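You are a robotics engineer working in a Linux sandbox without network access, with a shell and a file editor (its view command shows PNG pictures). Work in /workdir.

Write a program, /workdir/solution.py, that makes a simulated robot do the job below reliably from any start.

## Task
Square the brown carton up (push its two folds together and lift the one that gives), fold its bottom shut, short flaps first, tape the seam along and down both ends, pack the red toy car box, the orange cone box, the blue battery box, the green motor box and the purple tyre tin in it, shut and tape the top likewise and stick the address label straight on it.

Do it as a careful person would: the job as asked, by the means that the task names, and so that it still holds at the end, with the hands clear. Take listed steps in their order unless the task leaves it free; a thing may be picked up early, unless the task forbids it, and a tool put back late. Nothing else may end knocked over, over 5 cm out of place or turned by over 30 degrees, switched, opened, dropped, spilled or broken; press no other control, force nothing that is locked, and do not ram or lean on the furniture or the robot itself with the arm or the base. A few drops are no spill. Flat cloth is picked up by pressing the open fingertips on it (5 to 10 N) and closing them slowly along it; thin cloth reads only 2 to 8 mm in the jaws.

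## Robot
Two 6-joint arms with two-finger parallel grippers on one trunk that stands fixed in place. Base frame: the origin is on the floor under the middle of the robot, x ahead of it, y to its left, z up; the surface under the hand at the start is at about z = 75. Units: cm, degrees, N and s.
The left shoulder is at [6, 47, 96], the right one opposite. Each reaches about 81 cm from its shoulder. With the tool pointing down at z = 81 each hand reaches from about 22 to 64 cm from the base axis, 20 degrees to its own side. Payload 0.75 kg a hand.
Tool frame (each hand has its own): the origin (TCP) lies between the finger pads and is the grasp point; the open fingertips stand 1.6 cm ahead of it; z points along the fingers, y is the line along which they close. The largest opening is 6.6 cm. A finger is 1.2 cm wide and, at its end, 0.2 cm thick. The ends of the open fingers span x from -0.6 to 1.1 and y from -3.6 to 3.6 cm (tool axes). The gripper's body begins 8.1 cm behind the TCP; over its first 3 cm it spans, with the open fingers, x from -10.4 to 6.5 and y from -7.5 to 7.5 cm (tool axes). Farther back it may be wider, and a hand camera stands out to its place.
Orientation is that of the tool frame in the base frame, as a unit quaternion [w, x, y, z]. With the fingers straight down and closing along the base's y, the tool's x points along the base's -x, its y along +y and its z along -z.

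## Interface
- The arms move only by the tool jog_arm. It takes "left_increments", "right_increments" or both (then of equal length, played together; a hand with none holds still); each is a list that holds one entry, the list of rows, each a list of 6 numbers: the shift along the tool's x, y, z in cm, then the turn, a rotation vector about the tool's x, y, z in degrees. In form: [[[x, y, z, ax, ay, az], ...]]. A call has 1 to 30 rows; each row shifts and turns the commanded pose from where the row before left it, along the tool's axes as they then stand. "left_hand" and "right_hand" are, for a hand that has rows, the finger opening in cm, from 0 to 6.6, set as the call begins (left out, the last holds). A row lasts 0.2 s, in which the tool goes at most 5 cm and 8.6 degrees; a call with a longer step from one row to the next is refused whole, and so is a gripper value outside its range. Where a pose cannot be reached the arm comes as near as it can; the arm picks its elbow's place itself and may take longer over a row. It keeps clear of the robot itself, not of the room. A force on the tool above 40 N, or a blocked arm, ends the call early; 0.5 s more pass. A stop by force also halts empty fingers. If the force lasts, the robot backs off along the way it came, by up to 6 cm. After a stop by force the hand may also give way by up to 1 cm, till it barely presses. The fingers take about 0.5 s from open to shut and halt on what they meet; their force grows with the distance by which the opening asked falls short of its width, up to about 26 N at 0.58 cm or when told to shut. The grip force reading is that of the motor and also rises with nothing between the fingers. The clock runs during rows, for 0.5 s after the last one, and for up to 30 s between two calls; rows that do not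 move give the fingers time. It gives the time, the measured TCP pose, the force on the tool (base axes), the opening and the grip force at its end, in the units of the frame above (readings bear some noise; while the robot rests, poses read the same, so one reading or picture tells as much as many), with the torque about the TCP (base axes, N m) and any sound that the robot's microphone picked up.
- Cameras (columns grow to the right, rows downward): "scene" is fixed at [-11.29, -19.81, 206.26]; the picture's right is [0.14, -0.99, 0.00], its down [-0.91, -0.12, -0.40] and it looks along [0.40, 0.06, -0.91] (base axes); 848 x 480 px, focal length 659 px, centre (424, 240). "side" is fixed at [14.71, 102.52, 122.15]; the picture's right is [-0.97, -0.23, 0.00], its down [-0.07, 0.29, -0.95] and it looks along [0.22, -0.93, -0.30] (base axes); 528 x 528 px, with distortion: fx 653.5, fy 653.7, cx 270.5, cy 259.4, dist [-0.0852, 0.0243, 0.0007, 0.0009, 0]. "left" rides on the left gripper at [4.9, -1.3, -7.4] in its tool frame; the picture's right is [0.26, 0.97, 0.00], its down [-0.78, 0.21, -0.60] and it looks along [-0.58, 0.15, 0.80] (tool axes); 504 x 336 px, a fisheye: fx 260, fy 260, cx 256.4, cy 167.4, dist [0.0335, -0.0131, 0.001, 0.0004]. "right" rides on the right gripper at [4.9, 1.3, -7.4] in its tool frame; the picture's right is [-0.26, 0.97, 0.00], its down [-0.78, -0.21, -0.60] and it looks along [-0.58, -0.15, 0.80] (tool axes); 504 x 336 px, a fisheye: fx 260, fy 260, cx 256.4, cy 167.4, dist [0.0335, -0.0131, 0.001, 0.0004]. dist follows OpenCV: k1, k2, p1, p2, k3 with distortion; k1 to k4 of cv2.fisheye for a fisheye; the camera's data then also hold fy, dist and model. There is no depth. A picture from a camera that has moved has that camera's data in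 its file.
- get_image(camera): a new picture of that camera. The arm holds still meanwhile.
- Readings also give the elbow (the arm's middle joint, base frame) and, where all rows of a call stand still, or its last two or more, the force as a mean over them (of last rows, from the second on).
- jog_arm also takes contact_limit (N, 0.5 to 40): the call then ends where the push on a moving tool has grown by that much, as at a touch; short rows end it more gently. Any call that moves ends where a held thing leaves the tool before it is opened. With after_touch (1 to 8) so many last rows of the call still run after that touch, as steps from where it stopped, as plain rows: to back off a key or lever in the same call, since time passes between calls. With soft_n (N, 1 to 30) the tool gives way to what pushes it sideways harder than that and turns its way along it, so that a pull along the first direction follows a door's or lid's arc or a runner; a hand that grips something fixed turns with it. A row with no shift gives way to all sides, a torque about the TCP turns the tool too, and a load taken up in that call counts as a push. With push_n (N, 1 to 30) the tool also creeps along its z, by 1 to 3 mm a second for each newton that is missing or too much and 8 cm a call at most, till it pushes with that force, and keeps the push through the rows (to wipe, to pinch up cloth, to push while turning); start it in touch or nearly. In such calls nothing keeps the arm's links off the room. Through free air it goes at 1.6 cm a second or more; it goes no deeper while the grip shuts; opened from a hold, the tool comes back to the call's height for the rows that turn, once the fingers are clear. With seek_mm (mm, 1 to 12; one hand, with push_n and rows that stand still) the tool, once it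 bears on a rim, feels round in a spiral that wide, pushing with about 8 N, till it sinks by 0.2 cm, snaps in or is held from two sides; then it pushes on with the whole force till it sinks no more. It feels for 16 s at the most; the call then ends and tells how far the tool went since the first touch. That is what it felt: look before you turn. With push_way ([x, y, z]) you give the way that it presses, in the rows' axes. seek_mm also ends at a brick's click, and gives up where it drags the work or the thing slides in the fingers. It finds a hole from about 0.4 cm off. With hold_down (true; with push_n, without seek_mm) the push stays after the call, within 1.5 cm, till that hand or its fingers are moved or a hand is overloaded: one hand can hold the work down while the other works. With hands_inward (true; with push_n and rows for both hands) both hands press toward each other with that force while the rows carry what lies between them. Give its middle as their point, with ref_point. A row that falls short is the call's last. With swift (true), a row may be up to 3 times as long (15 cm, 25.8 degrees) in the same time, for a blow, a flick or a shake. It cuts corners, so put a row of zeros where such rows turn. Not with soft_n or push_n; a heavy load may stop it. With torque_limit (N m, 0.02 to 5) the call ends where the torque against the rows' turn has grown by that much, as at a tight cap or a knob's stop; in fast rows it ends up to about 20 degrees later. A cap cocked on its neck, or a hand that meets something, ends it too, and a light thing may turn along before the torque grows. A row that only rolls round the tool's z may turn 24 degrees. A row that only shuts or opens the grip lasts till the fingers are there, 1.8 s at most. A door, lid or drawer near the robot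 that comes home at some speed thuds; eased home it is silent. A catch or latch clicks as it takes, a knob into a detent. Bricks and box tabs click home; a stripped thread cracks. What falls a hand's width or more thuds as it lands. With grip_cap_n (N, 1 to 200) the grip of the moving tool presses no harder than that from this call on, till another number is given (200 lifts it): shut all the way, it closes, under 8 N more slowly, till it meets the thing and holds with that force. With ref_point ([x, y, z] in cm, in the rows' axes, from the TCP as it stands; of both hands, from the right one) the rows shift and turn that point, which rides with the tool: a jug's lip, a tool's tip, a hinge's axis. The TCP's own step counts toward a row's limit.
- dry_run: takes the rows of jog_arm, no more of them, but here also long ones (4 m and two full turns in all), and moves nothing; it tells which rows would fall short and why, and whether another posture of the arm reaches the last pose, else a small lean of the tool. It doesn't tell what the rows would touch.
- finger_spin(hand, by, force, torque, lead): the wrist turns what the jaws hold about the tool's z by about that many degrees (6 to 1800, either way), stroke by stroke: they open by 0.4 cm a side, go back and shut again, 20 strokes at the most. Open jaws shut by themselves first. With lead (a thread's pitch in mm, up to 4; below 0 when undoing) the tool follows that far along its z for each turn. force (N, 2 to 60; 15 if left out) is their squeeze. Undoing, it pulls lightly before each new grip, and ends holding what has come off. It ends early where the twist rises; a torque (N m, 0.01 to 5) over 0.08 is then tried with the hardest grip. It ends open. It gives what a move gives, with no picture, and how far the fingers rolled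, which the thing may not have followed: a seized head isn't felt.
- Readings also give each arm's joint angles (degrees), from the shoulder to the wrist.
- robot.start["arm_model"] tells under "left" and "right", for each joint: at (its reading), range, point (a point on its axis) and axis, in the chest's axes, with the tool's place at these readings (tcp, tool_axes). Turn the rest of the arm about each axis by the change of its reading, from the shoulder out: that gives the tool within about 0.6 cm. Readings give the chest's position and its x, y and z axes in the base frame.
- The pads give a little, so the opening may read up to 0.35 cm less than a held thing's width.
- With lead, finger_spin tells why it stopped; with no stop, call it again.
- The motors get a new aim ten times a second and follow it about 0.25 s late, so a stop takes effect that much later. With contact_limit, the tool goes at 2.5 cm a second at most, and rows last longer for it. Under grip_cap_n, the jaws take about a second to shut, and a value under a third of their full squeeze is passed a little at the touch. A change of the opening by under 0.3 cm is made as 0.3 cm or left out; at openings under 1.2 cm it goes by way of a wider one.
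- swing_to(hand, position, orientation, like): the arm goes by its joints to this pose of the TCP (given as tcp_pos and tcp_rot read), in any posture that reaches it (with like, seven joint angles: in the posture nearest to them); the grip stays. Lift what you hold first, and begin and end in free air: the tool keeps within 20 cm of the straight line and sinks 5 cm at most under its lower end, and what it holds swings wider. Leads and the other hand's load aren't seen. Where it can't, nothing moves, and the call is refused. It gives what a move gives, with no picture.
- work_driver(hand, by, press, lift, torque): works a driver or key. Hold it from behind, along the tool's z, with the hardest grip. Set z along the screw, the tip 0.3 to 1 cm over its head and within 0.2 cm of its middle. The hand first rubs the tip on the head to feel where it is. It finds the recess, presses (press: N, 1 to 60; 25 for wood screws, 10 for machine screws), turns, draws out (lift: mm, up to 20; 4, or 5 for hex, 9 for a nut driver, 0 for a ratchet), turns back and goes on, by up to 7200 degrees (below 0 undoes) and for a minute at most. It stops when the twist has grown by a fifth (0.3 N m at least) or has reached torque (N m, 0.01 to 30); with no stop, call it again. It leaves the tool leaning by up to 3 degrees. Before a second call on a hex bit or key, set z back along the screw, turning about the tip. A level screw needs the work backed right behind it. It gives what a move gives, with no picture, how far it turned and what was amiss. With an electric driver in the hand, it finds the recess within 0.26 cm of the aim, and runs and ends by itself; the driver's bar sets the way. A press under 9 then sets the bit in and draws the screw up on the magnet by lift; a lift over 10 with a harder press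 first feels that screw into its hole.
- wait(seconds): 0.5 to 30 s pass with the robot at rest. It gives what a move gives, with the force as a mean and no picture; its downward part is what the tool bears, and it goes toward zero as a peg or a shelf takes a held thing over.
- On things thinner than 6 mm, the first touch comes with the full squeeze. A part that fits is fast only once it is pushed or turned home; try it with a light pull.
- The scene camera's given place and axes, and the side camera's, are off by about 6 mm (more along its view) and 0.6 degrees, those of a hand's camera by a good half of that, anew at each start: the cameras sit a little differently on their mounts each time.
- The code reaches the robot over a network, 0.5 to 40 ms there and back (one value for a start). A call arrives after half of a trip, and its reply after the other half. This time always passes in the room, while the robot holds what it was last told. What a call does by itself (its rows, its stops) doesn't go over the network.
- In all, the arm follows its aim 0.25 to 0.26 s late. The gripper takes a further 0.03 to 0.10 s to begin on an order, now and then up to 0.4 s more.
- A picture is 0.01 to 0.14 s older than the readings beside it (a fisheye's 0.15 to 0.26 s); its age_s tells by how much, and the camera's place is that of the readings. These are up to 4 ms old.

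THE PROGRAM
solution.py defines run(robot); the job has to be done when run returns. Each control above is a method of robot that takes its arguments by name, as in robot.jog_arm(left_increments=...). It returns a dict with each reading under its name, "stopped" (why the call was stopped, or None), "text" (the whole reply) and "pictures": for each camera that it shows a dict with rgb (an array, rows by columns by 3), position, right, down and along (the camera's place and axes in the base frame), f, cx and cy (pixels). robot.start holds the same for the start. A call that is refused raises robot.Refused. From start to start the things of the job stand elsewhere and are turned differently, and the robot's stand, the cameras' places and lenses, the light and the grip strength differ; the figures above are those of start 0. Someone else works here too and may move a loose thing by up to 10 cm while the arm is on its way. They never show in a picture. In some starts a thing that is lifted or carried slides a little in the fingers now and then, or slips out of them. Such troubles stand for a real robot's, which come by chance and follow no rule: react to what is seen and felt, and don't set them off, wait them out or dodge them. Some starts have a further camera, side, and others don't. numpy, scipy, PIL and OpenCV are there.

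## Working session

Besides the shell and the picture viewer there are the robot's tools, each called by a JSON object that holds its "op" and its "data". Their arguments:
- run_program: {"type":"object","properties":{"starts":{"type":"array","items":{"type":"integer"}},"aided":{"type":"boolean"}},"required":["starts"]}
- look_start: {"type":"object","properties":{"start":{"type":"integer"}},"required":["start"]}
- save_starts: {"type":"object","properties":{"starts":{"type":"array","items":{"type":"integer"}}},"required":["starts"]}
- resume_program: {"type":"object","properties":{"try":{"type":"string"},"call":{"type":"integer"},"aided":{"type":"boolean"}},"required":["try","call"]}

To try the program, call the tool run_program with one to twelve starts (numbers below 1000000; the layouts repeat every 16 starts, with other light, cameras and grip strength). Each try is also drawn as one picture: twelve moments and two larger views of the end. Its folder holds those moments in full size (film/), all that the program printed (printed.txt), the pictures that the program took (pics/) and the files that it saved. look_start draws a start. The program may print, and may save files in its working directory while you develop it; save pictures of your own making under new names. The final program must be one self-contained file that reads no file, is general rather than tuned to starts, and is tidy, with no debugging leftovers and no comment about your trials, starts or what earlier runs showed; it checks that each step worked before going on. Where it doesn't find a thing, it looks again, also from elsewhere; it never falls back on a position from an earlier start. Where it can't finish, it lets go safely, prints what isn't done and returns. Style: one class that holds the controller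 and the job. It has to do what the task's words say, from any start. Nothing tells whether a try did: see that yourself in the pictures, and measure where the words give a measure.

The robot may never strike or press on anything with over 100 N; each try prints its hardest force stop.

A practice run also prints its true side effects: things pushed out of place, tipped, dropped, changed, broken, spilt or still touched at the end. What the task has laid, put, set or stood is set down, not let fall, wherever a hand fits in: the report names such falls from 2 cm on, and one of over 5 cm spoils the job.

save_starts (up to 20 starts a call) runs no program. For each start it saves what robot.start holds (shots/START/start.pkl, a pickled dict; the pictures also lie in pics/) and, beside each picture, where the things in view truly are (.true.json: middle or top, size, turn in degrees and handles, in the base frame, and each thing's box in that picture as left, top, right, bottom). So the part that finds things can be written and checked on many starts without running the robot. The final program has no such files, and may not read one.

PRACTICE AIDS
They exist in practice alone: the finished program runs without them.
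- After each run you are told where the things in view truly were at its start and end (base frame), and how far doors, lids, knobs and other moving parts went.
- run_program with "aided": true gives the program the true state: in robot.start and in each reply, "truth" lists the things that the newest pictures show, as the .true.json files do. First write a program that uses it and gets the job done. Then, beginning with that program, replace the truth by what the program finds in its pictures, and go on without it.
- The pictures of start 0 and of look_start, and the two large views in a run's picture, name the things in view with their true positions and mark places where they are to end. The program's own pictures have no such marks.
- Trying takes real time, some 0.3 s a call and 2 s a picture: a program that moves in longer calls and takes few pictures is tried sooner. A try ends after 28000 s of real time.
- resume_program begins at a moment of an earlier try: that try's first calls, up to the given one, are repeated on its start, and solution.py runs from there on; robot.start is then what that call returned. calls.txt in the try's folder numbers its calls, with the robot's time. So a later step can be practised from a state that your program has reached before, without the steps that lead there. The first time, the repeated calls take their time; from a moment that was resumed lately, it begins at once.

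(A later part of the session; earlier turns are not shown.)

View /workdir/v/m0.png

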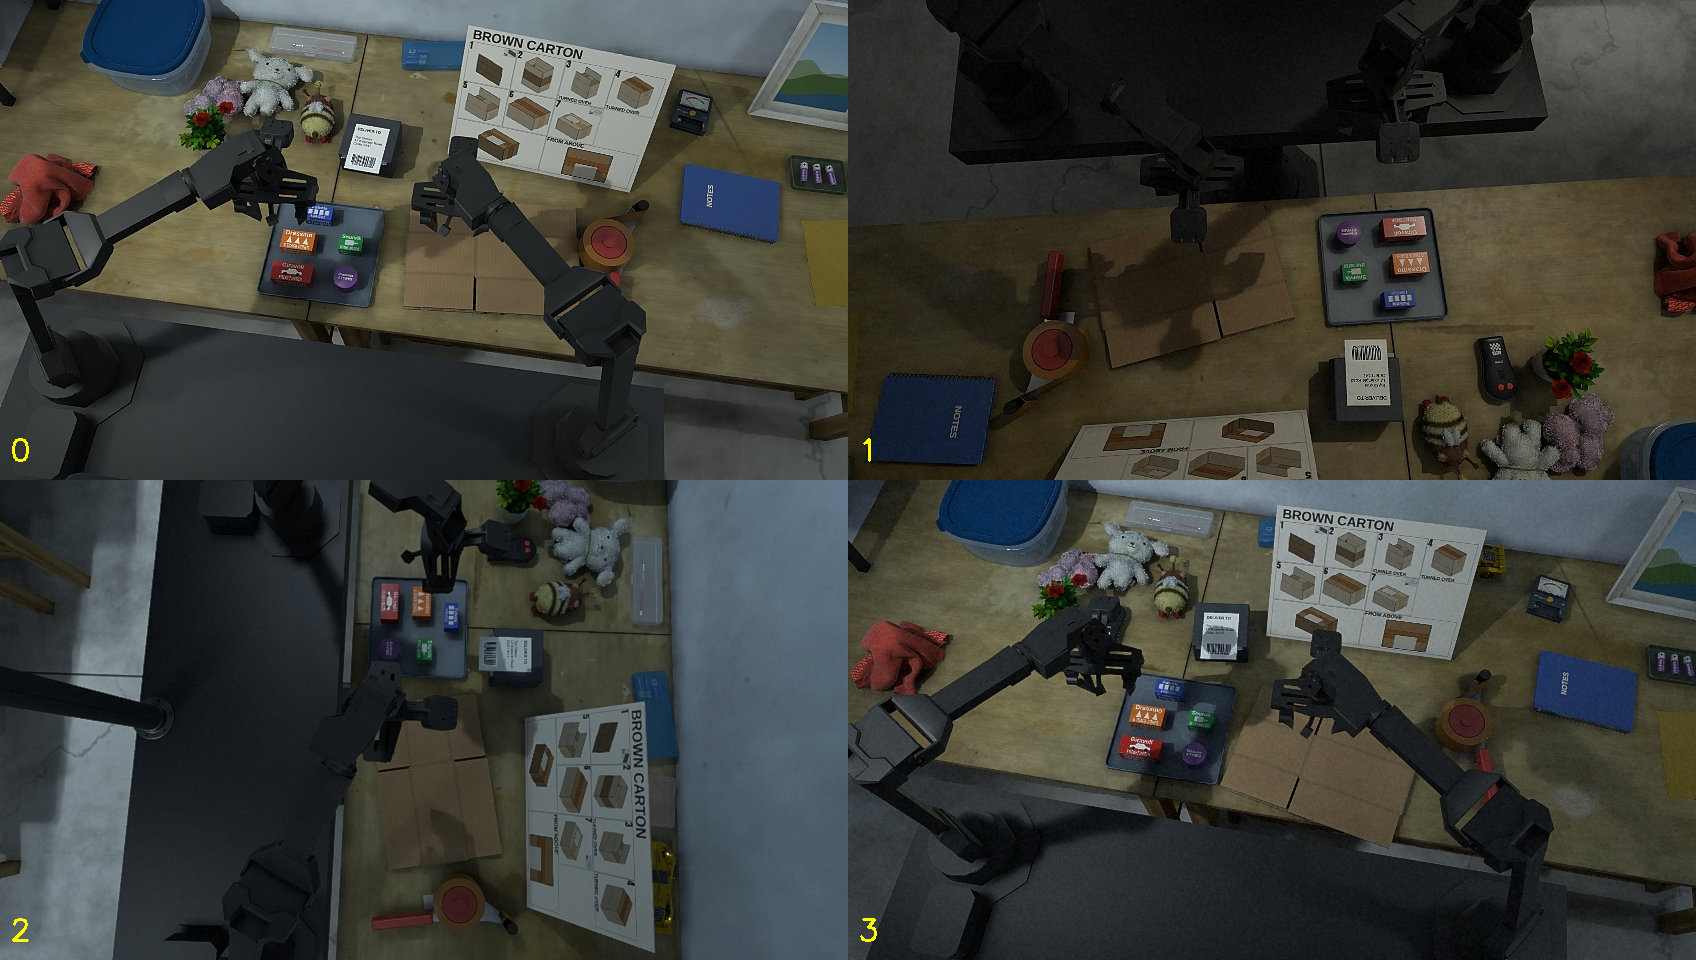

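View /workdir/v/m1.png

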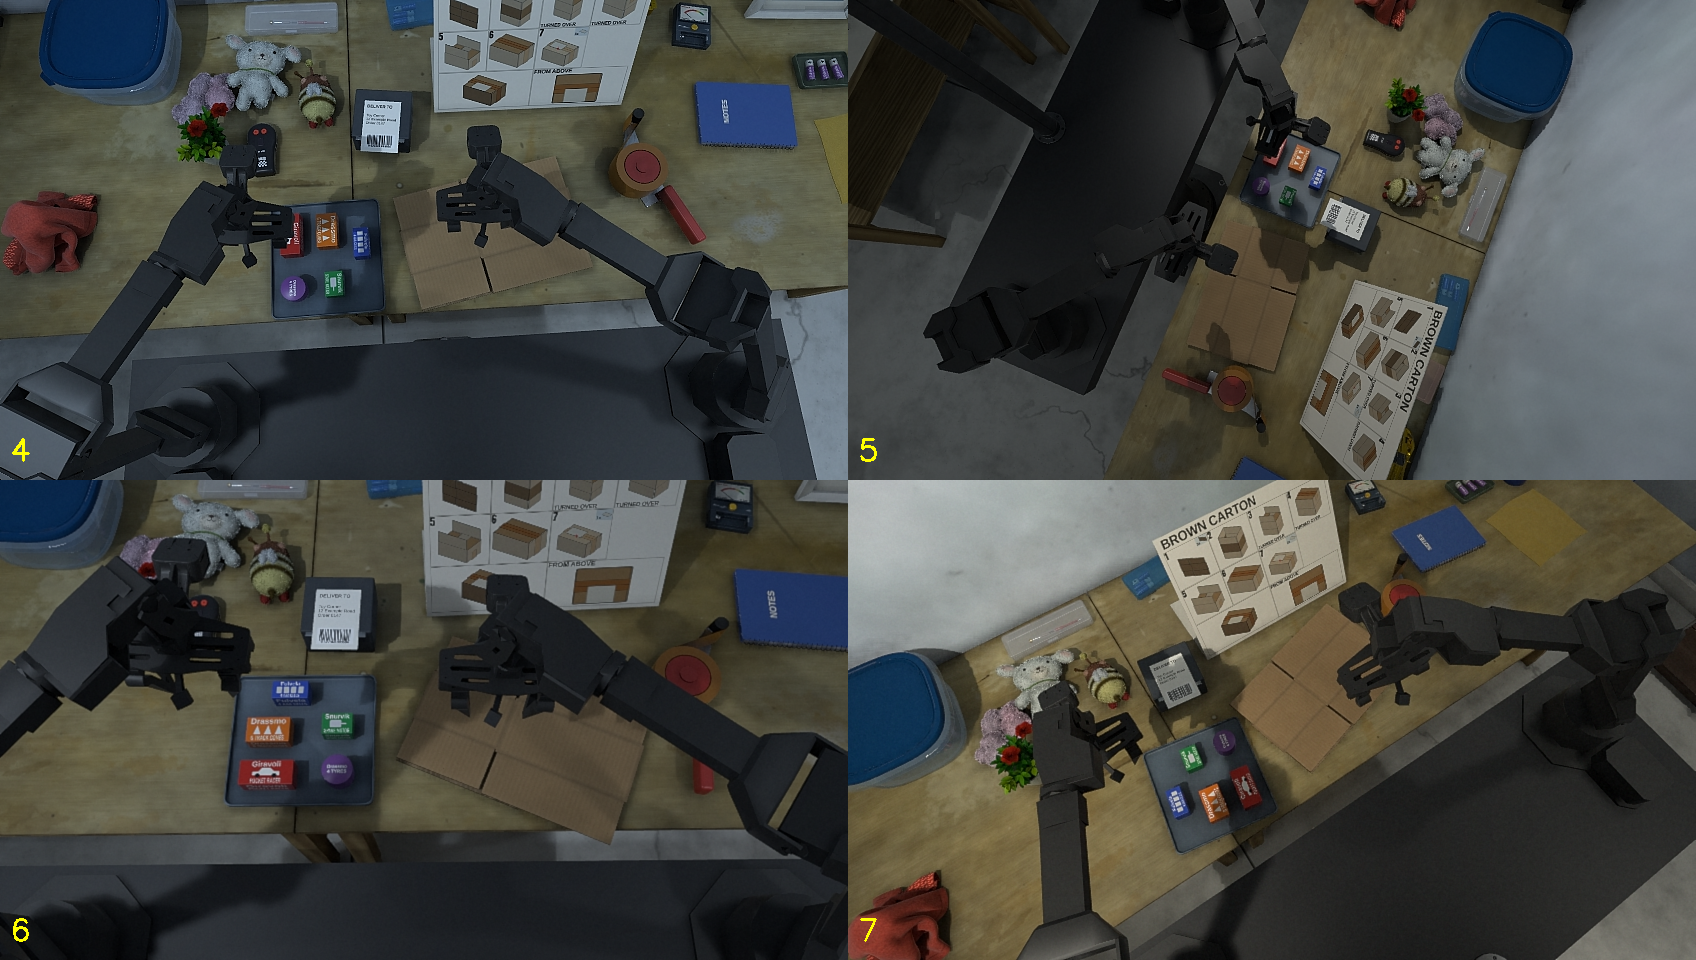

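View /workdir/v/m2.png

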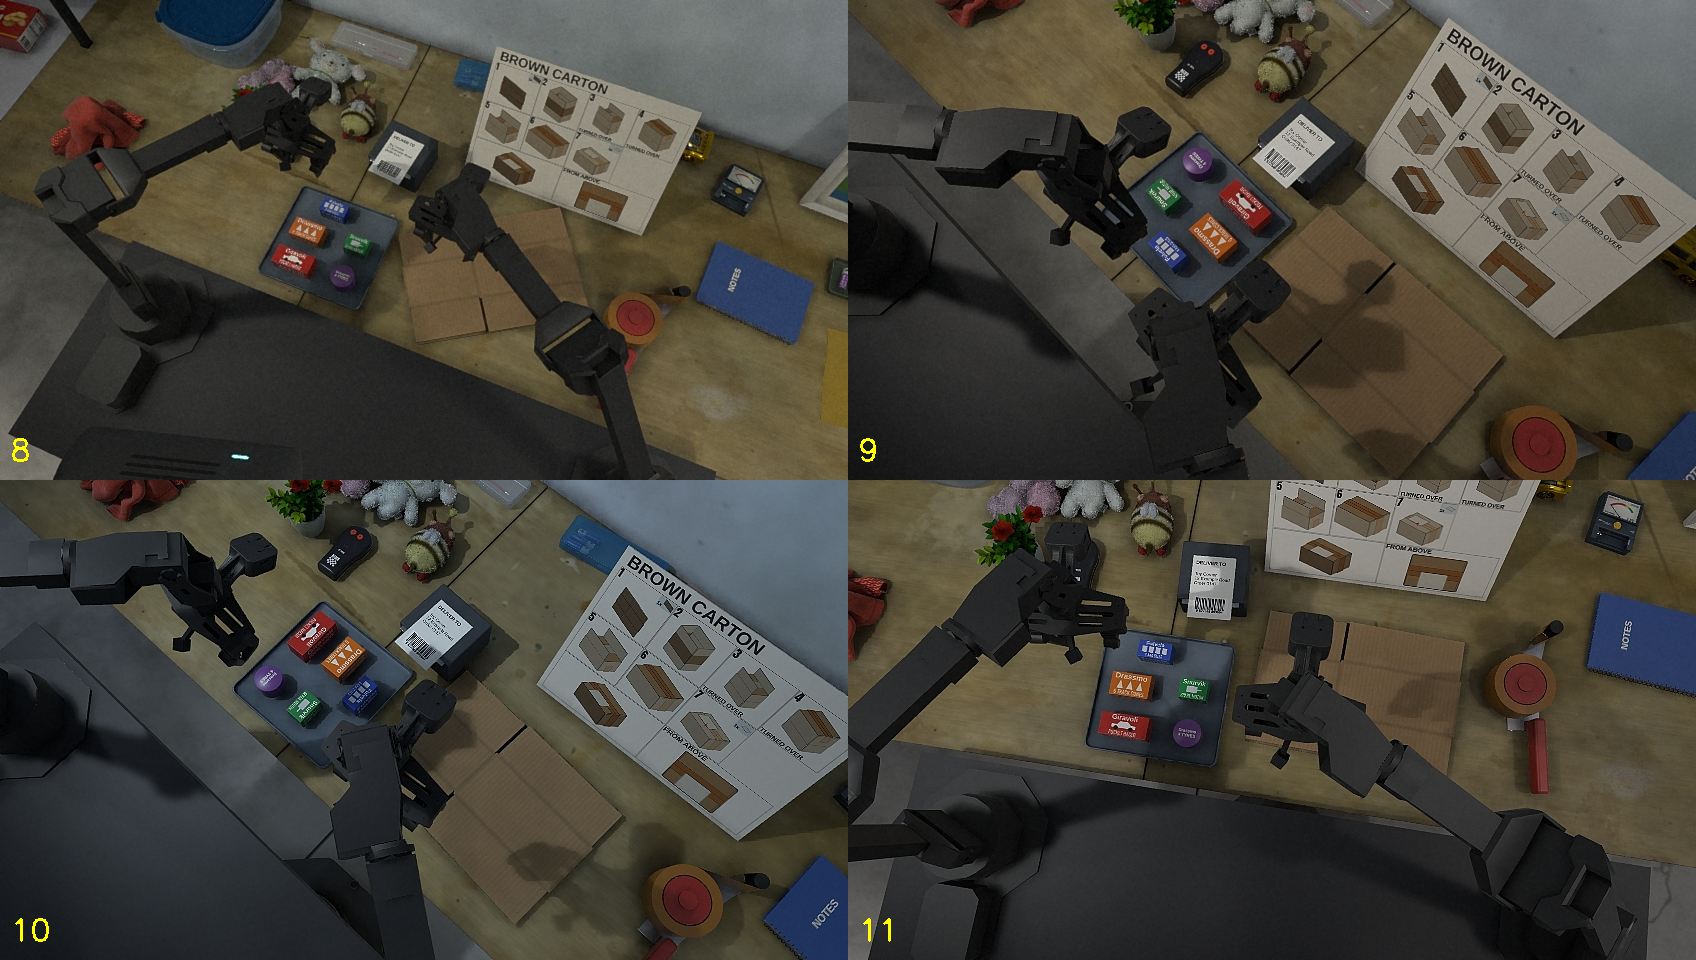

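View /workdir/v/m3.png

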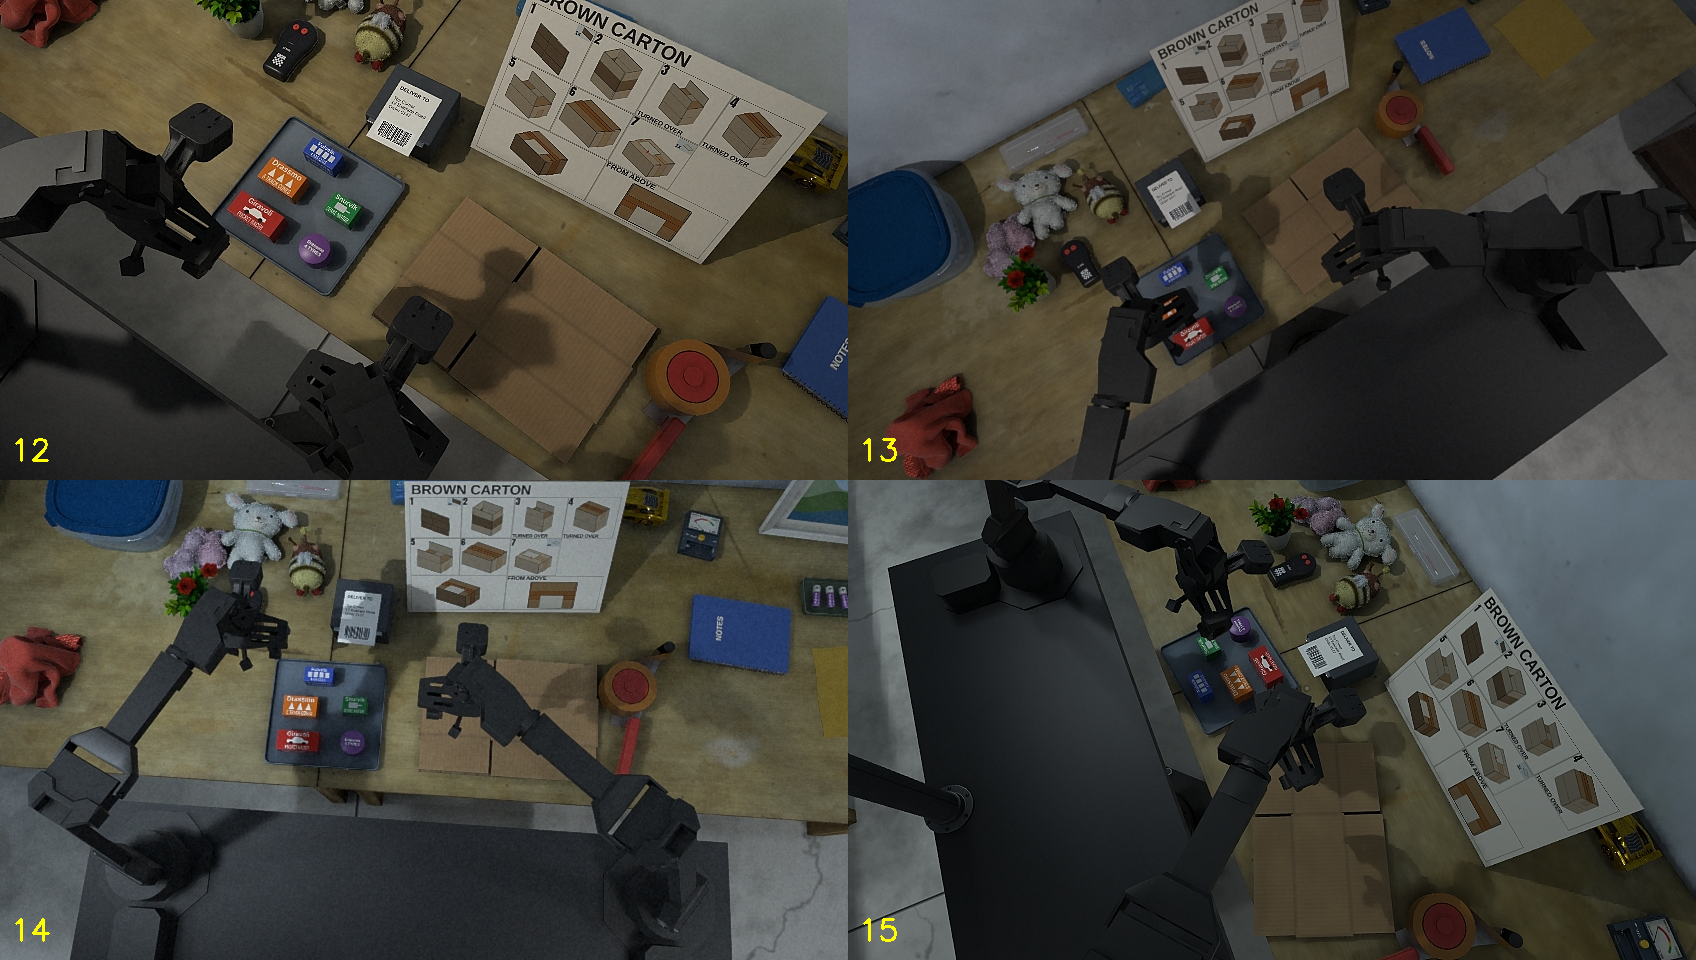

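```bash
cd /workdir; python3 -c "
import json,pickle
names={}
for i in range(16):
    T={}
    for c in ['scene','left','right','side']:
        for t in json.load(open(f'shots/{i}/pics/000_{c}.true.json'))['things']:
            T[t['name']]=t
            names.setdefault(t['name'],[]).append((i,t))
    s=f'{i:2d} '
    for n in ['brown carton','brown carton inside','grey order tray','address label']:
        t=T.get(n)
        s+= f' | {t.get(\"centre\",t.get(\"top\"))[:2]} {t[\"yaw\"]}' if t else ' | none'
    print(s)
for n,l in names.items():
    print(n,len(l),{k:v for k,v in l[0][1].items() if k not in('name','box')} if 'carton' not in n or 'right' in n or 'back top' in n else '', l[0][0])
"
```

```text
 0  | [42.5, -19.2] -86.0 | [38.1, -19.5] -86.0 | [39.5, 9.5] -90.0 | [62.0, 3.2] -94.0
 1  | [43.8, -6.8] -79.0 | [39.5, -7.7] -79.0 | none | [65.2, 17.9] -93.0
 2  | [37.9, -3.6] -80.0 | [33.5, -4.4] -80.0 | [34.5, 24.5] -90.0 | [53.8, 16.8] -90.0
 3  | [38.3, -6.0] -101.0 | [33.9, -5.2] -101.0 | [39.5, 19.5] -90.0 | [59.4, 12.7] -83.0
 4  | [38.5, -1.5] -79.0 | [34.1, -2.3] -79.0 | [36.4, 25.7] -179.0 | [62.0, 12.8] -97.0
 5  | [46.0, -13.6] -85.0 | [41.5, -14.0] -85.0 | [44.5, 14.5] -90.0 | [62.8, 7.4] -91.0
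 6  | [43.0, -10.9] -114.0 | [39.0, -9.1] -114.0 | none | [58.3, 13.8] -91.0
 7  | [43.2, -3.4] -74.0 | [38.9, -4.6] -74.0 | [38.7, 23.5] -9.0 | [60.9, 18.4] -97.0
 8  | [37.6, -4.0] -58.0 | [33.8, -6.3] -58.0 | [34.5, 24.5] -90.0 | [56.8, 17.8] -97.0
 9  | [50.8, -7.2] -90.0 | [46.3, -7.2] -90.0 | [46.1, 17.8] 88.0 | [63.9, 12.5] -90.0
10  | none | [45.6, -8.3] -95.0 | [44.3, 18.6] -179.0 | [61.9, 7.8] -93.0
11  | [41.1, -3.0] -92.0 | [36.6, -2.9] -92.0 | [34.5, 24.5] -90.0 | [53.8, 17.8] -86.0
12  | none | [47.1, -11.0] -95.0 | [49.5, 19.5] -90.0 | [68.2, 12.8] -85.0
13  | [40.5, -11.4] -84.0 | [36.0, -11.9] -84.0 | [39.5, 19.5] -90.0 | [60.9, 12.3] -89.0
14  | [41.3, -11.4] -90.0 | [36.8, -11.4] -90.0 | [39.5, 19.5] -90.0 | [58.7, 13.6] -93.0
15  | [43.4, -22.5] -112.0 | [39.2, -20.9] -112.0 | [37.6, 11.0] 96.0 | [57.7, 2.5] -87.0
brown carton 56  0
red toy car box 64 {'centre': [32.7, 14.3, 77.2], 'size': [8.5, 4.0, 3.6], 'yaw': -90.0, 'tilt': 0, 'foot_top_z': [75.4, 79.0]} 0
brown carton inside 64  0
orange cone box 64 {'centre': [40.1, 14.7, 77.0], 'size': [7.0, 4.2, 3.2], 'yaw': -90.0, 'tilt': 0, 'foot_top_z': [75.4, 78.6]} 0
blue battery box 64 {'centre': [47.0, 11.5, 77.2], 'size': [6.0, 3.1, 3.6], 'yaw': -90.0, 'tilt': 0, 'foot_top_z': [75.4, 79.0]} 0
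green motor box 64 {'centre': [41.1, 3.5, 76.9], 'size': [5.0, 3.6, 3.0], 'yaw': -90.0, 'tilt': 0, 'foot_top_z': [75.4, 78.4]} 0
purple tyre tin 64 {'centre': [33.1, 3.1, 77.2], 'size': [4.9, 4.9, 3.6], 'yaw': -90.0, 'tilt': 0, 'foot_top_z': [75.4, 79.0]} 0
address label 64 {'centre': [62.0, 3.2, 82.5], 'size': [7.6, 11.4, 0.0], 'yaw': -94.0, 'tilt': 0, 'foot_top_z': [82.4, 82.6]} 0
brown carton left bottom flap 64  0
brown carton left wall 64  0
brown carton front bottom flap 64  0
brown carton left top flap 44  0
brown carton front top flap 36  0
brown carton back wall 44  0
brown carton back bottom flap 56  0
grey order tray 56 {'centre': [39.5, 9.5, 75.6], 'size': [24.0, 23.0, 1.2], 'yaw': -90.0, 'tilt': 0, 'foot_top_z': [75.0, 76.2]} 0
brown carton right bottom flap 24 {'centre': [39.1, -26.6, 75.4], 'handles': [[35.7, -24.8, 75.4]], 'moves': 'turns', 'axis': [-0.2, 0.98, -0.03], 'pivot': [42.9, -25.9, 75.4], 'now': -0.0, 'shut_open': [90.0, 0.0]} 1
label feeder 28 {'centre': [56.4, 16.8, 78.7], 'size': [12.0, 11.8, 7.5], 'yaw': -90.0, 'tilt': 0, 'foot_top_z': [75.0, 82.5]} 2
brown carton right wall 12 {'centre': [34.7, -24.2, 75.4], 'moves': 'turns', 'axis': [-0.98, 0.19, 0.0], 'pivot': [36.2, -16.8, 75.3], 'now': 2.0, 'shut_open': [90.0, 0.0]} 3
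remote control 16 {'centre': [61.2, 44.0, 76.3], 'size': [6.3, 11.8, 2.7], 'yaw': -86.0, 'tilt': 0, 'foot_top_z': [75.0, 77.7]} 7
plastic pot plant 4 {'centre': [61.4, 53.4, 82.3], 'size': [10.4, 11.6, 14.6], 'yaw': -90.0, 'tilt': 0, 'foot_top_z': [75.0, 89.6]} 7
plush bee 4 {'centre': [71.7, 31.7, 77.8], 'corners': [[77.3, 33.6, 77.7], [66.2, 33.9, 75.9], [66.5, 29.0, 76.1], [75.6, 29.3, 77.5]], 'top_z': 81.4} 7
```

```bash
cd /workdir; python3 -c "
import cv2, numpy as np
def g(im): 
    im=im.astype(float)/255; return (np.clip(im*1.3,0,1)**0.7*255).astype('uint8')
a=cv2.imread('shots/11/pics/000_scene.png')[125:325,600:750]
b=cv2.imread('shots/4/pics/000_scene.png')[80:280,580:730]
c=cv2.imread('shots/1/pics/000_scene.png')[235:435,125:275]
cv2.imwrite('v/a.png',cv2.resize(g(np.hstack([a,b,c])),None,fx=3.5,fy=3.5,interpolation=cv2.INTER_CUBIC))
ims=[cv2.imread(f'shots/{i}/pics/000_side.png') for i in [1,2,3,7,8,11]]
print([i.shape for i in ims])
ims=[cv2.resize(g(i),(560,560)) for i in ims]
cv2.imwrite('v/b.png',np.vstack([np.hstack(ims[:3]),np.hstack(ims[3:])]))
"
```

```text
[(528, 528, 3), (528, 528, 3), (528, 528, 3), (528, 528, 3), (528, 528, 3), (528, 528, 3)]
```

View /workdir/v/a.png

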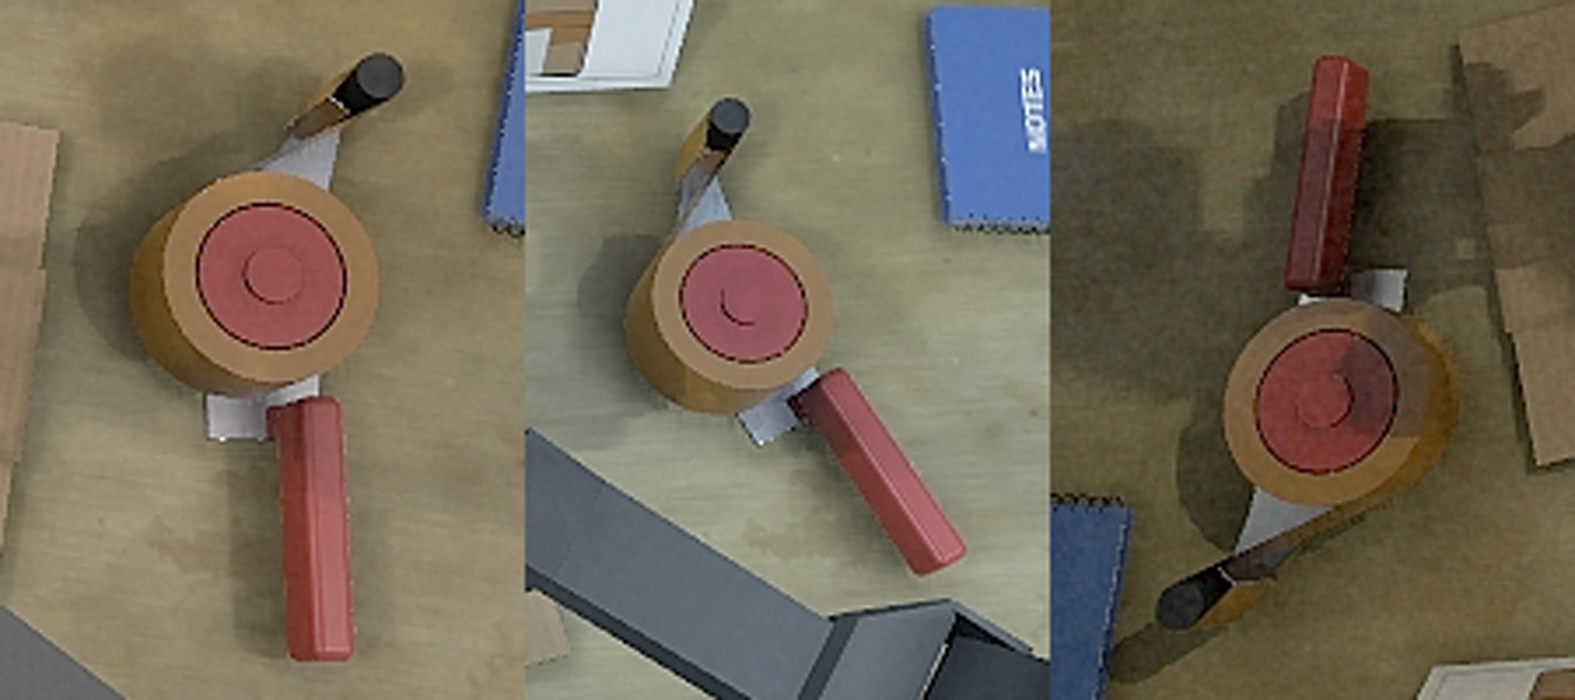

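View /workdir/v/b.png

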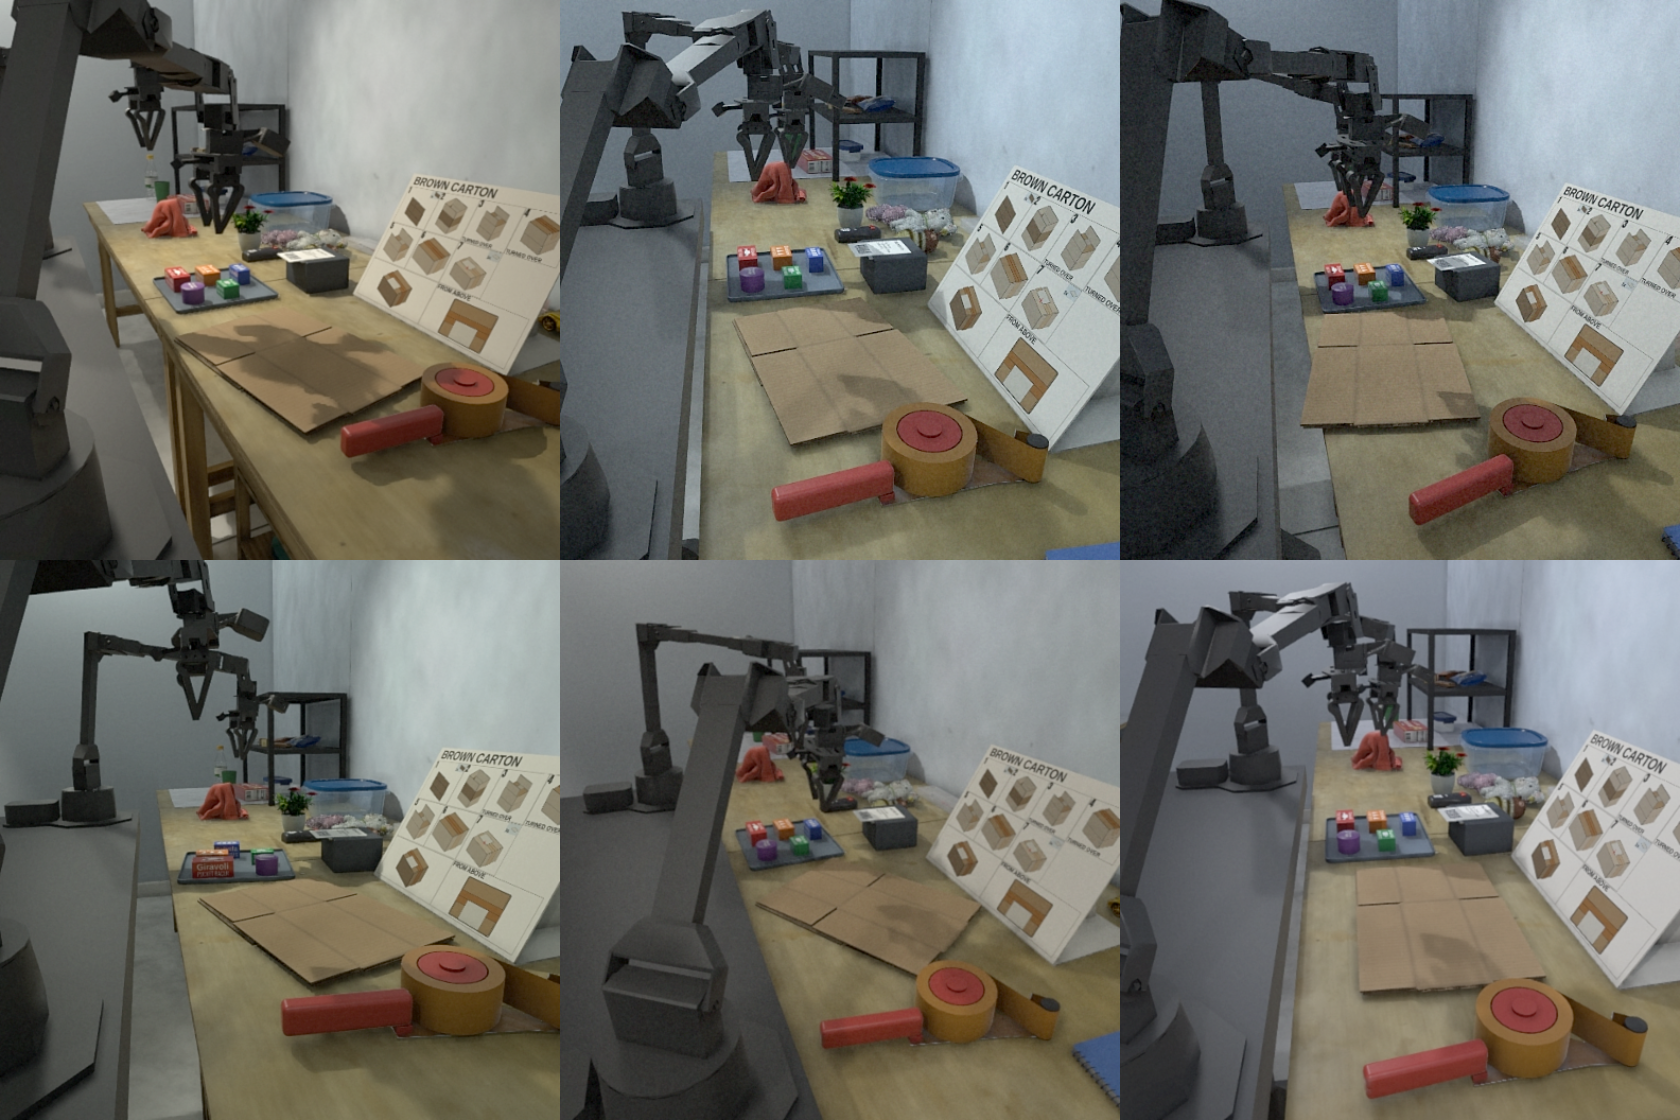

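```bash
mkdir -p /workdir/dev; cd /workdir; cat > dev/base.py <<'EOF'
import time, json, pickle
import numpy as np, cv2
from scipy.spatial.transform import Rotation as Rot
np.set_printoptions(precision=2, suppress=True, linewidth=200)
A = lambda *v: np.array(v, float)
def unit(v):
    v = np.asarray(v, float); return v / np.linalg.norm(v)
def quat(q): return Rot.from_quat([q[1], q[2], q[3], q[0]]).as_matrix()
def turn(axis, deg): return Rot.from_rotvec(unit(axis) * np.radians(deg)).as_matrix()
def axes(z, y=None, x=None):
    z = unit(z)
    if y is not None:
        x = unit(np.cross(y, z))
    else:
        x = unit(np.asarray(x, float) - z * np.dot(x, z))
    return np.column_stack([x, np.cross(z, x), z])
DOWN = axes([0, 0, -1], [0, 1, 0])
X, Y, Z = np.eye(3)
def rv(R): return np.degrees(Rot.from_matrix(R).as_rotvec())

class Dev:
    def __init__(s, robot):
        s.robot = robot; s.last = robot.start
        s.cmd = {h: s.pose(h) for h in ('left', 'right')}
        s.n = 0
    def pose(s, h): return np.array(s.last[h + '_tcp_pos'], float), quat(s.last[h + '_tcp_rot'])
    def rows(s, h, way, step, ang):
        p, R = s.cmd[h]; out = []
        for q, S in way:
            q = np.asarray(q, float); w = Rot.from_matrix(R.T @ S).as_rotvec()
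            n = max(1, int(np.ceil(max(np.linalg.norm(q - p) / step, np.degrees(np.linalg.norm(w)) / ang))))
            for i in range(1, n + 1):
                out.append((p + (q - p) * i / n, R @ Rot.from_rotvec(w * i / n).as_matrix()))
            p, R = q, S
        return out
    def go(s, left=None, right=None, step=3.0, ang=7.0, lo=None, ro=None, quiet=False, **kw):
        ways = {h: (w if isinstance(w, list) else [w]) for h, w in (('left', left), ('right', right)) if w is not None}
        tracks = {h: s.rows(h, w, step, ang) for h, w in ways.items()}
        n = max(len(t) for t in tracks.values())
        for h, t in tracks.items():
            tracks[h] = t + [t[-1]] * (n - len(t))
        for a in range(0, n, 30):
            args = dict(kw)
            for h, t in tracks.items():
                p, R = s.cmd[h]; rows = []
                for q, S in t[a:a + 30]:
                    rows.append([float(v) for v in np.r_[R.T @ (q - p), rv(R.T @ S)]]); p, R = q, S
                s.cmd[h] = (p, R); args[h + '_increments'] = [rows]
                o = lo if h == 'left' else ro
                if o is not None: args[h + '_hand'] = o
            t0 = time.time()
            s.last = s.robot.jog_arm(**args); s.n += 1
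            if not quiet:
                for h in tracks: s.report(h, time.time() - t0)
            if s.last['stopped']:
                print('   STOP', s.last['stopped'])
                for h in tracks: s.cmd[h] = s.pose(h)
                return False
        return True
    def report(s, h, dt=0):
        p, R = s.pose(h); q, S = s.cmd[h]
        print(f"#{s.n} t={s.last['t']:.1f} ({dt:.1f}s) {h[0]} p={p} err={p - q} rot={rv(R @ S.T).round(1)} F={np.array(s.last[h + '_force'])} o={s.last[h + '_opening']} g={s.last[h + '_finger_force']} j={np.array(s.last[h + '_joint angles']).round().astype(int)}", s.last.get('sound', ''))
    def pic(s, cam):
        r = s.robot.get_image(camera=cam); s.n += 1
        s.seen = r
        return r['pictures'][cam]
EOF
cat > dev/e1.py <<'EOF'
def run(robot):
    import os
    print(os.getcwd(), os.listdir('.'))
    d = Dev(robot)
    print([k for k in robot.start])
    d.go(right=(A(35, -30, 105), DOWN), left=(A(35,30,105), DOWN))
    print(d.last['text']); print([k for k in d.last], list(d.last['pictures']))
    for i in range(3):
        d.go(right=d.cmd['right'])
    d.go(right=(A(45, -42, 95), DOWN))
    t0=time.time(); d.pic('right'); print('pic', time.time()-t0); print([k for k in d.seen]); print(d.seen['text'])
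    d.go(right=(A(50, -45, 88), DOWN))
    d.pic('right'); d.pic('side')
    d.go(right=(A(47, -45, 82), DOWN))
    d.pic('right'); d.pic('side')
    d.go(right=(A(47, -45, 95), DOWN))
    d.go(right=(A(50, -10, 105), turn(Y,-20)@DOWN))
    d.pic('right'); d.pic('scene')
    print(robot.dry_run(right_increments=[[[0,0,60,0,0,0]]])['text'])
EOF
cat dev/base.py dev/e1.py > solution.py
```

```text
(no output)
```

{"op": "run_program", "data": {"starts": [11], "aided": true}}

```text
start 11: the program ran to its end; ended at 14 s after 17 calls; force stops 0; side effects: none; picture: runs/002_start11/film.png
truly, at the start (base frame, cm): brown carton middle [41.1, -3.0, 75.2], turned -92.0 degrees; red toy car box middle [27.7, 29.3, 77.2], turned -90.0 degrees; brown carton inside top [36.6, -2.9, 82.8], turned -92.0 degrees; orange cone box middle [35.1, 29.7, 77.0], turned -90.0 degrees; blue battery box middle [42.0, 26.5, 77.2], turned -90.0 degrees; green motor box middle [36.1, 18.5, 76.9], turned -90.0 degrees; purple tyre tin middle [28.1, 18.1, 77.2], turned -90.0 degrees; address label middle [53.8, 17.8, 82.5], turned -86.0 degrees; grey order tray middle [34.5, 24.5, 75.6], turned -90.0 degrees; brown carton left bottom flap middle [32.7, 0.8, 75.8], turned to 0.0 degrees (shut 90.0, open 0.0); brown carton front bottom flap middle [32.2, -2.7, 75.2], turned to 0.0 degrees (shut 90.0, open 0.0); brown carton left wall middle [41.2, 0.5, 75.8], turned to 2.0 degrees (shut 90.0, open 0.0); label feeder middle [56.4, 18.0, 78.7], turned -86.0 degrees; remote control middle [56.2, 44.0, 76.3], turned -86.0 degrees; brown carton back bottom flap middle [31.8, -17.7, 76.1], turned to 0.0 degrees (shut 90.0, open 0.0); brown carton left top flap middle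 [49.7, 0.2, 75.8], turned to 0.0 degrees (shut 90.0, open 0.0)
truly, at the end (base frame, cm): brown carton middle [41.1, -3.0, 75.2], turned -92.0 degrees; red toy car box middle [27.7, 29.3, 77.2], turned -90.0 degrees; brown carton inside top [36.6, -2.9, 82.8], turned -92.0 degrees; orange cone box middle [35.1, 29.7, 77.0], turned -90.0 degrees; blue battery box middle [42.0, 26.5, 77.2], turned -90.0 degrees; green motor box middle [36.1, 18.5, 76.9], turned -90.0 degrees; purple tyre tin middle [28.1, 18.1, 77.2], turned -90.0 degrees; address label middle [53.8, 17.8, 82.5], turned -86.0 degrees; grey order tray middle [34.5, 24.5, 75.6], turned -90.0 degrees; carton leaflet middle [71.2, -11.2, 88.3], turned -89.0 degrees; brown carton back top flap middle [49.5, -18.3, 76.1], turned to 0.0 degrees (shut 90.0, open 0.0); brown carton front top flap middle [50.0, -3.3, 75.2], turned to 0.0 degrees (shut 90.0, open 0.0); brown carton left top flap middle [49.7, 0.2, 75.8], turned to 0.0 degrees (shut 90.0, open 0.0); brown carton back wall middle [40.6, -18.0, 76.1], turned to 178.0 degrees (shut 90.0, open 0.0); brown carton left wall middle [41.2, 0.5, 75.8], turned to 2.0 degrees (shut 90.0, open 0.0); brown carton right wall middle [40.5, -21.5, 75.4], turned to 2.0 degrees (shut 90.0, open 0.0)
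truly, parts that move: brown carton left bottom flap turns from 90 (shut) to 0 (open) degrees: 0 at the start, 0 to 0 on the way, 0 at the end; brown carton front bottom flap turns from 90 (shut) to 0 (open) degrees: 0 at the start, 0 to 0 on the way, 0 at the end; brown carton left wall turns from 90 (shut) to 0 (open) degrees: 2 at the start, 2 to 2 on the way, 2 at the end; brown carton back bottom flap turns from 90 (shut) to 0 (open) degrees: 0 at the start, 0 to 0 on the way, 0 at the end; brown carton left top flap turns from 90 (shut) to 0 (open) degrees: 0 at the start, 0 to 0 on the way, 0 at the end; brown carton right bottom flap turns from 90 (shut) to 0 (open) degrees: -0 at the start, -0 to -0 on the way, -0 at the end; brown carton right wall turns from 90 (shut) to 0 (open) degrees: 2 at the start, 2 to 2 on the way, 2 at the end; brown carton back wall turns from 90 (shut) to 0 (open) degrees: 178 at the start, 178 to 178 on the way, 178 at the end

left_opening: 6.6
left_finger_force: 0.0
left_joint angles: [30.1, -3.3, 0.0, 97.7, 0.1, 87.3, 29.9]
left_elbow: [9.61, 44.92, 126.3]
right_tcp_pos: [35.02, -29.82, 104.67]
right_tcp_rot: [-0.008, -0.001, 1.0, 0.0]
right_force: [6.6, 4.4, 2.4]
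right_torque: [-0.08, 0.12, -0.03]
right_opening: 6.6
right_finger_force: 0.1
right_joint angles: [30.4, -3.6, 0.0, 96.8, 0.4, 87.6, 30.2]
right_elbow: [9.5, -44.99, 126.31]
left joints allow a turn about the tool's z of: [200.0, -140.0]
right joints allow a turn about the tool's z of: [140.0, -200.0]
chest position: [0.0, 0.0, 95.99]
chest axes: [[1.0, 0.0, 0.0], [0.0, 1.0, 0.0], [0.0, 0.0, 1.0]]
['stopped', 'text', 't', 'left_tcp_pos', 'left_tcp_rot', 'left_force', 'left_torque', 'left_opening', 'left_finger_force', 'left_joint angles', 'left_elbow', 'right_tcp_pos', 'right_tcp_rot', 'right_force', 'right_torque', 'right_opening', 'right_finger_force', 'right_joint angles', 'right_elbow', "left joints allow a turn about the tool's z of", "right joints allow a turn about the tool's z of", 'chest position', 'chest axes', 'truth', 'pictures'] []
#2 t=3.3 (0.4s) r p=[ 35.06 -29.97 104.65] err=[ 0.06  0.03 -0.35] rot=[0.3 1.  0.1] F=[6.3 4.5 3.2] o=6.6 g=0.1 j=[30 -4  0 97  1 88 30] 
#3 t=4.0 (0.4s) r p=[ 35.05 -29.98 104.65] err=[ 0.05  0.02 -0.35] rot=[0.3 1.  0.1] F=[5.2 3.6 3. ] o=6.6 g=0.0 j=[30 -4  0 97  1 88 30] 
#4 t=4.7 (0.4s) r p=[ 35.04 -29.98 104.64] err=[ 0.04  0.02 -0.36] rot=[0.3 1.  0.1] F=[5.6 3.6 1.7] o=6.6 g=0.0 j=[30 -4  0 97  1 88 30] 
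#5 t=6.6 (0.9s) r p=[ 44.53 -41.72  95.17] err=[-0.47  0.28  0.17] rot=[1.  0.7 0.1] F=[-7.1 -1.1 -1.3] o=6.6 g=0.1 j=[ 7  9  0 99  1 72  7] 
pic 0.9229340553283691
['stopped', 'text', 'taken', 'truth', 'pictures']
taken
#7 t=8.0 (0.7s) r p=[ 49.43 -44.52  87.92] err=[-0.57  0.48 -0.08] rot=[1.1 0.8 0.1] F=[-7.9 -1.1  0.2] o=6.6 g=0.1 j=[ 3 22  0 94  1 64  2] 
#10 t=9.1 (0.6s) r p=[ 47.17 -44.66  82.32] err=[0.17 0.34 0.32] rot=[ 1.1 -0.2 -0.1] F=[ 1.9 -0.3  2.6] o=6.6 g=0.1 j=[  3  24   0 104   2  51   2] 
#13 t=10.7 (0.8s) r p=[ 46.67 -44.63  93.26] err=[-0.33  0.37 -1.74] rot=[1.1 2.3 0.2] F=[-0.2  1.1 -3.8] o=6.6 g=0.1 j=[ 3 15  0 95  1 72  2] 
#14 t=13.8 (1.5s) r p=[ 49.85 -10.22 105.27] err=[-0.15 -0.22  0.27] rot=[0.7 0.5 0.1] F=[-10.6 -10.5  -6.5] o=6.6 g=0.1 j=[ 44  38   0  36 -13  91  42] 
right hand would fall short: row 1 (row 1: joint 2 at its end (1 is at the shoulder); short by 30.6 cm and 0.0 degrees; no clear posture reaches the last pose from here)
```

```bash
cd /workdir; ls -R runs/002_start11 | head -60; head -20 runs/002_start11/printed.txt; cat runs/002_start11/calls.txt | cut -c1-200
```

```text
runs/002_start11:
calls.txt
film
film.png
pics
printed.txt
solution.py

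runs/002_start11/film:
00_0s.png
01_0s.png
02_7s.png
03_7s.png
04_7s.png
05_14s.png
06_14s.png
07_14s.png
08_14s.png
09_14s.png
10_14s.png
11_14s.png

runs/002_start11/pics:
000_left.json
000_left.png
000_right.json
000_right.png
000_scene.json
000_scene.png
000_side.json
000_side.png
007_right.json
007_right.png
009_right.json
009_right.png
010_side.json
010_side.png
012_right.json
012_right.png
013_side.json
013_side.png
017_right.json
017_right.png
018_scene.json
018_scene.png
/workdir/runs/002_start11 ['.link', 'solution.py', 'printed.txt', 'pics']
['stopped', 'text', 't', 'left_tcp_pos', 'left_tcp_rot', 'left_force', 'left_torque', 'left_opening', 'left_finger_force', 'left_joint angles', 'left_elbow', 'right_tcp_pos', 'right_tcp_rot', 'right_force', 'right_torque', 'right_opening', 'right_finger_force', 'right_joint angles', 'right_elbow', 'chest position', 'chest axes', 'truth', 'pictures', 'arm_model']
#1 t=2.6 (1.4s) l p=[ 35.03  30.17 104.05] err=[ 0.03  0.17 -0.95] rot=[ 0.8  1.4 -0.1] F=[ 1.2 -0.7 -4.4] o=6.6 g=0.0 j=[30 -3  0 98  0 87 30] 
#1 t=2.6 (1.4s) r p=[ 35.02 -29.82 104.67] err=[ 0.02  0.18 -0.33] rot=[-0.   0.9  0.1] F=[6.6 4.4 2.4] o=6.6 g=0.1 j=[30 -4  0 97  0 88 30] 
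t: 2.6
left_tcp_pos: [35.03, 30.17, 104.05]
left_tcp_rot: [-0.012, 0.001, 1.0, 0.007]
left_force: [1.2, -0.7, -4.4]
left_torque: [-0.06, -0.19, 0.0]
left_opening: 6.6
left_finger_force: 0.0
left_joint angles: [30.1, -3.3, 0.0, 97.7, 0.1, 87.3, 29.9]
left_elbow: [9.61, 44.92, 126.3]
right_tcp_pos: [35.02, -29.82, 104.67]
right_tcp_rot: [-0.008, -0.001, 1.0, 0.0]
right_force: [6.6, 4.4, 2.4]
right_torque: [-0.08, 0.12, -0.03]
right_opening: 6.6
right_finger_force: 0.1
right_joint angles: [30.4, -3.6, 0.0, 96.8, 0.4, 87.6, 30.2]
1 2.6 s jog_arm
2 3.3 s jog_arm
3 4.0 s jog_arm
4 4.7 s jog_arm
5 6.6 s jog_arm
6 6.7 s get_image
7 8.0 s jog_arm
8 8.0 s get_image
9 8.0 s get_image
10 9.1 s jog_arm
11 9.1 s get_image
12 9.1 s get_image
13 10.7 s jog_arm
14 13.8 s jog_arm
15 13.8 s get_image
16 13.8 s get_image
17 13.8 s dry_run
```

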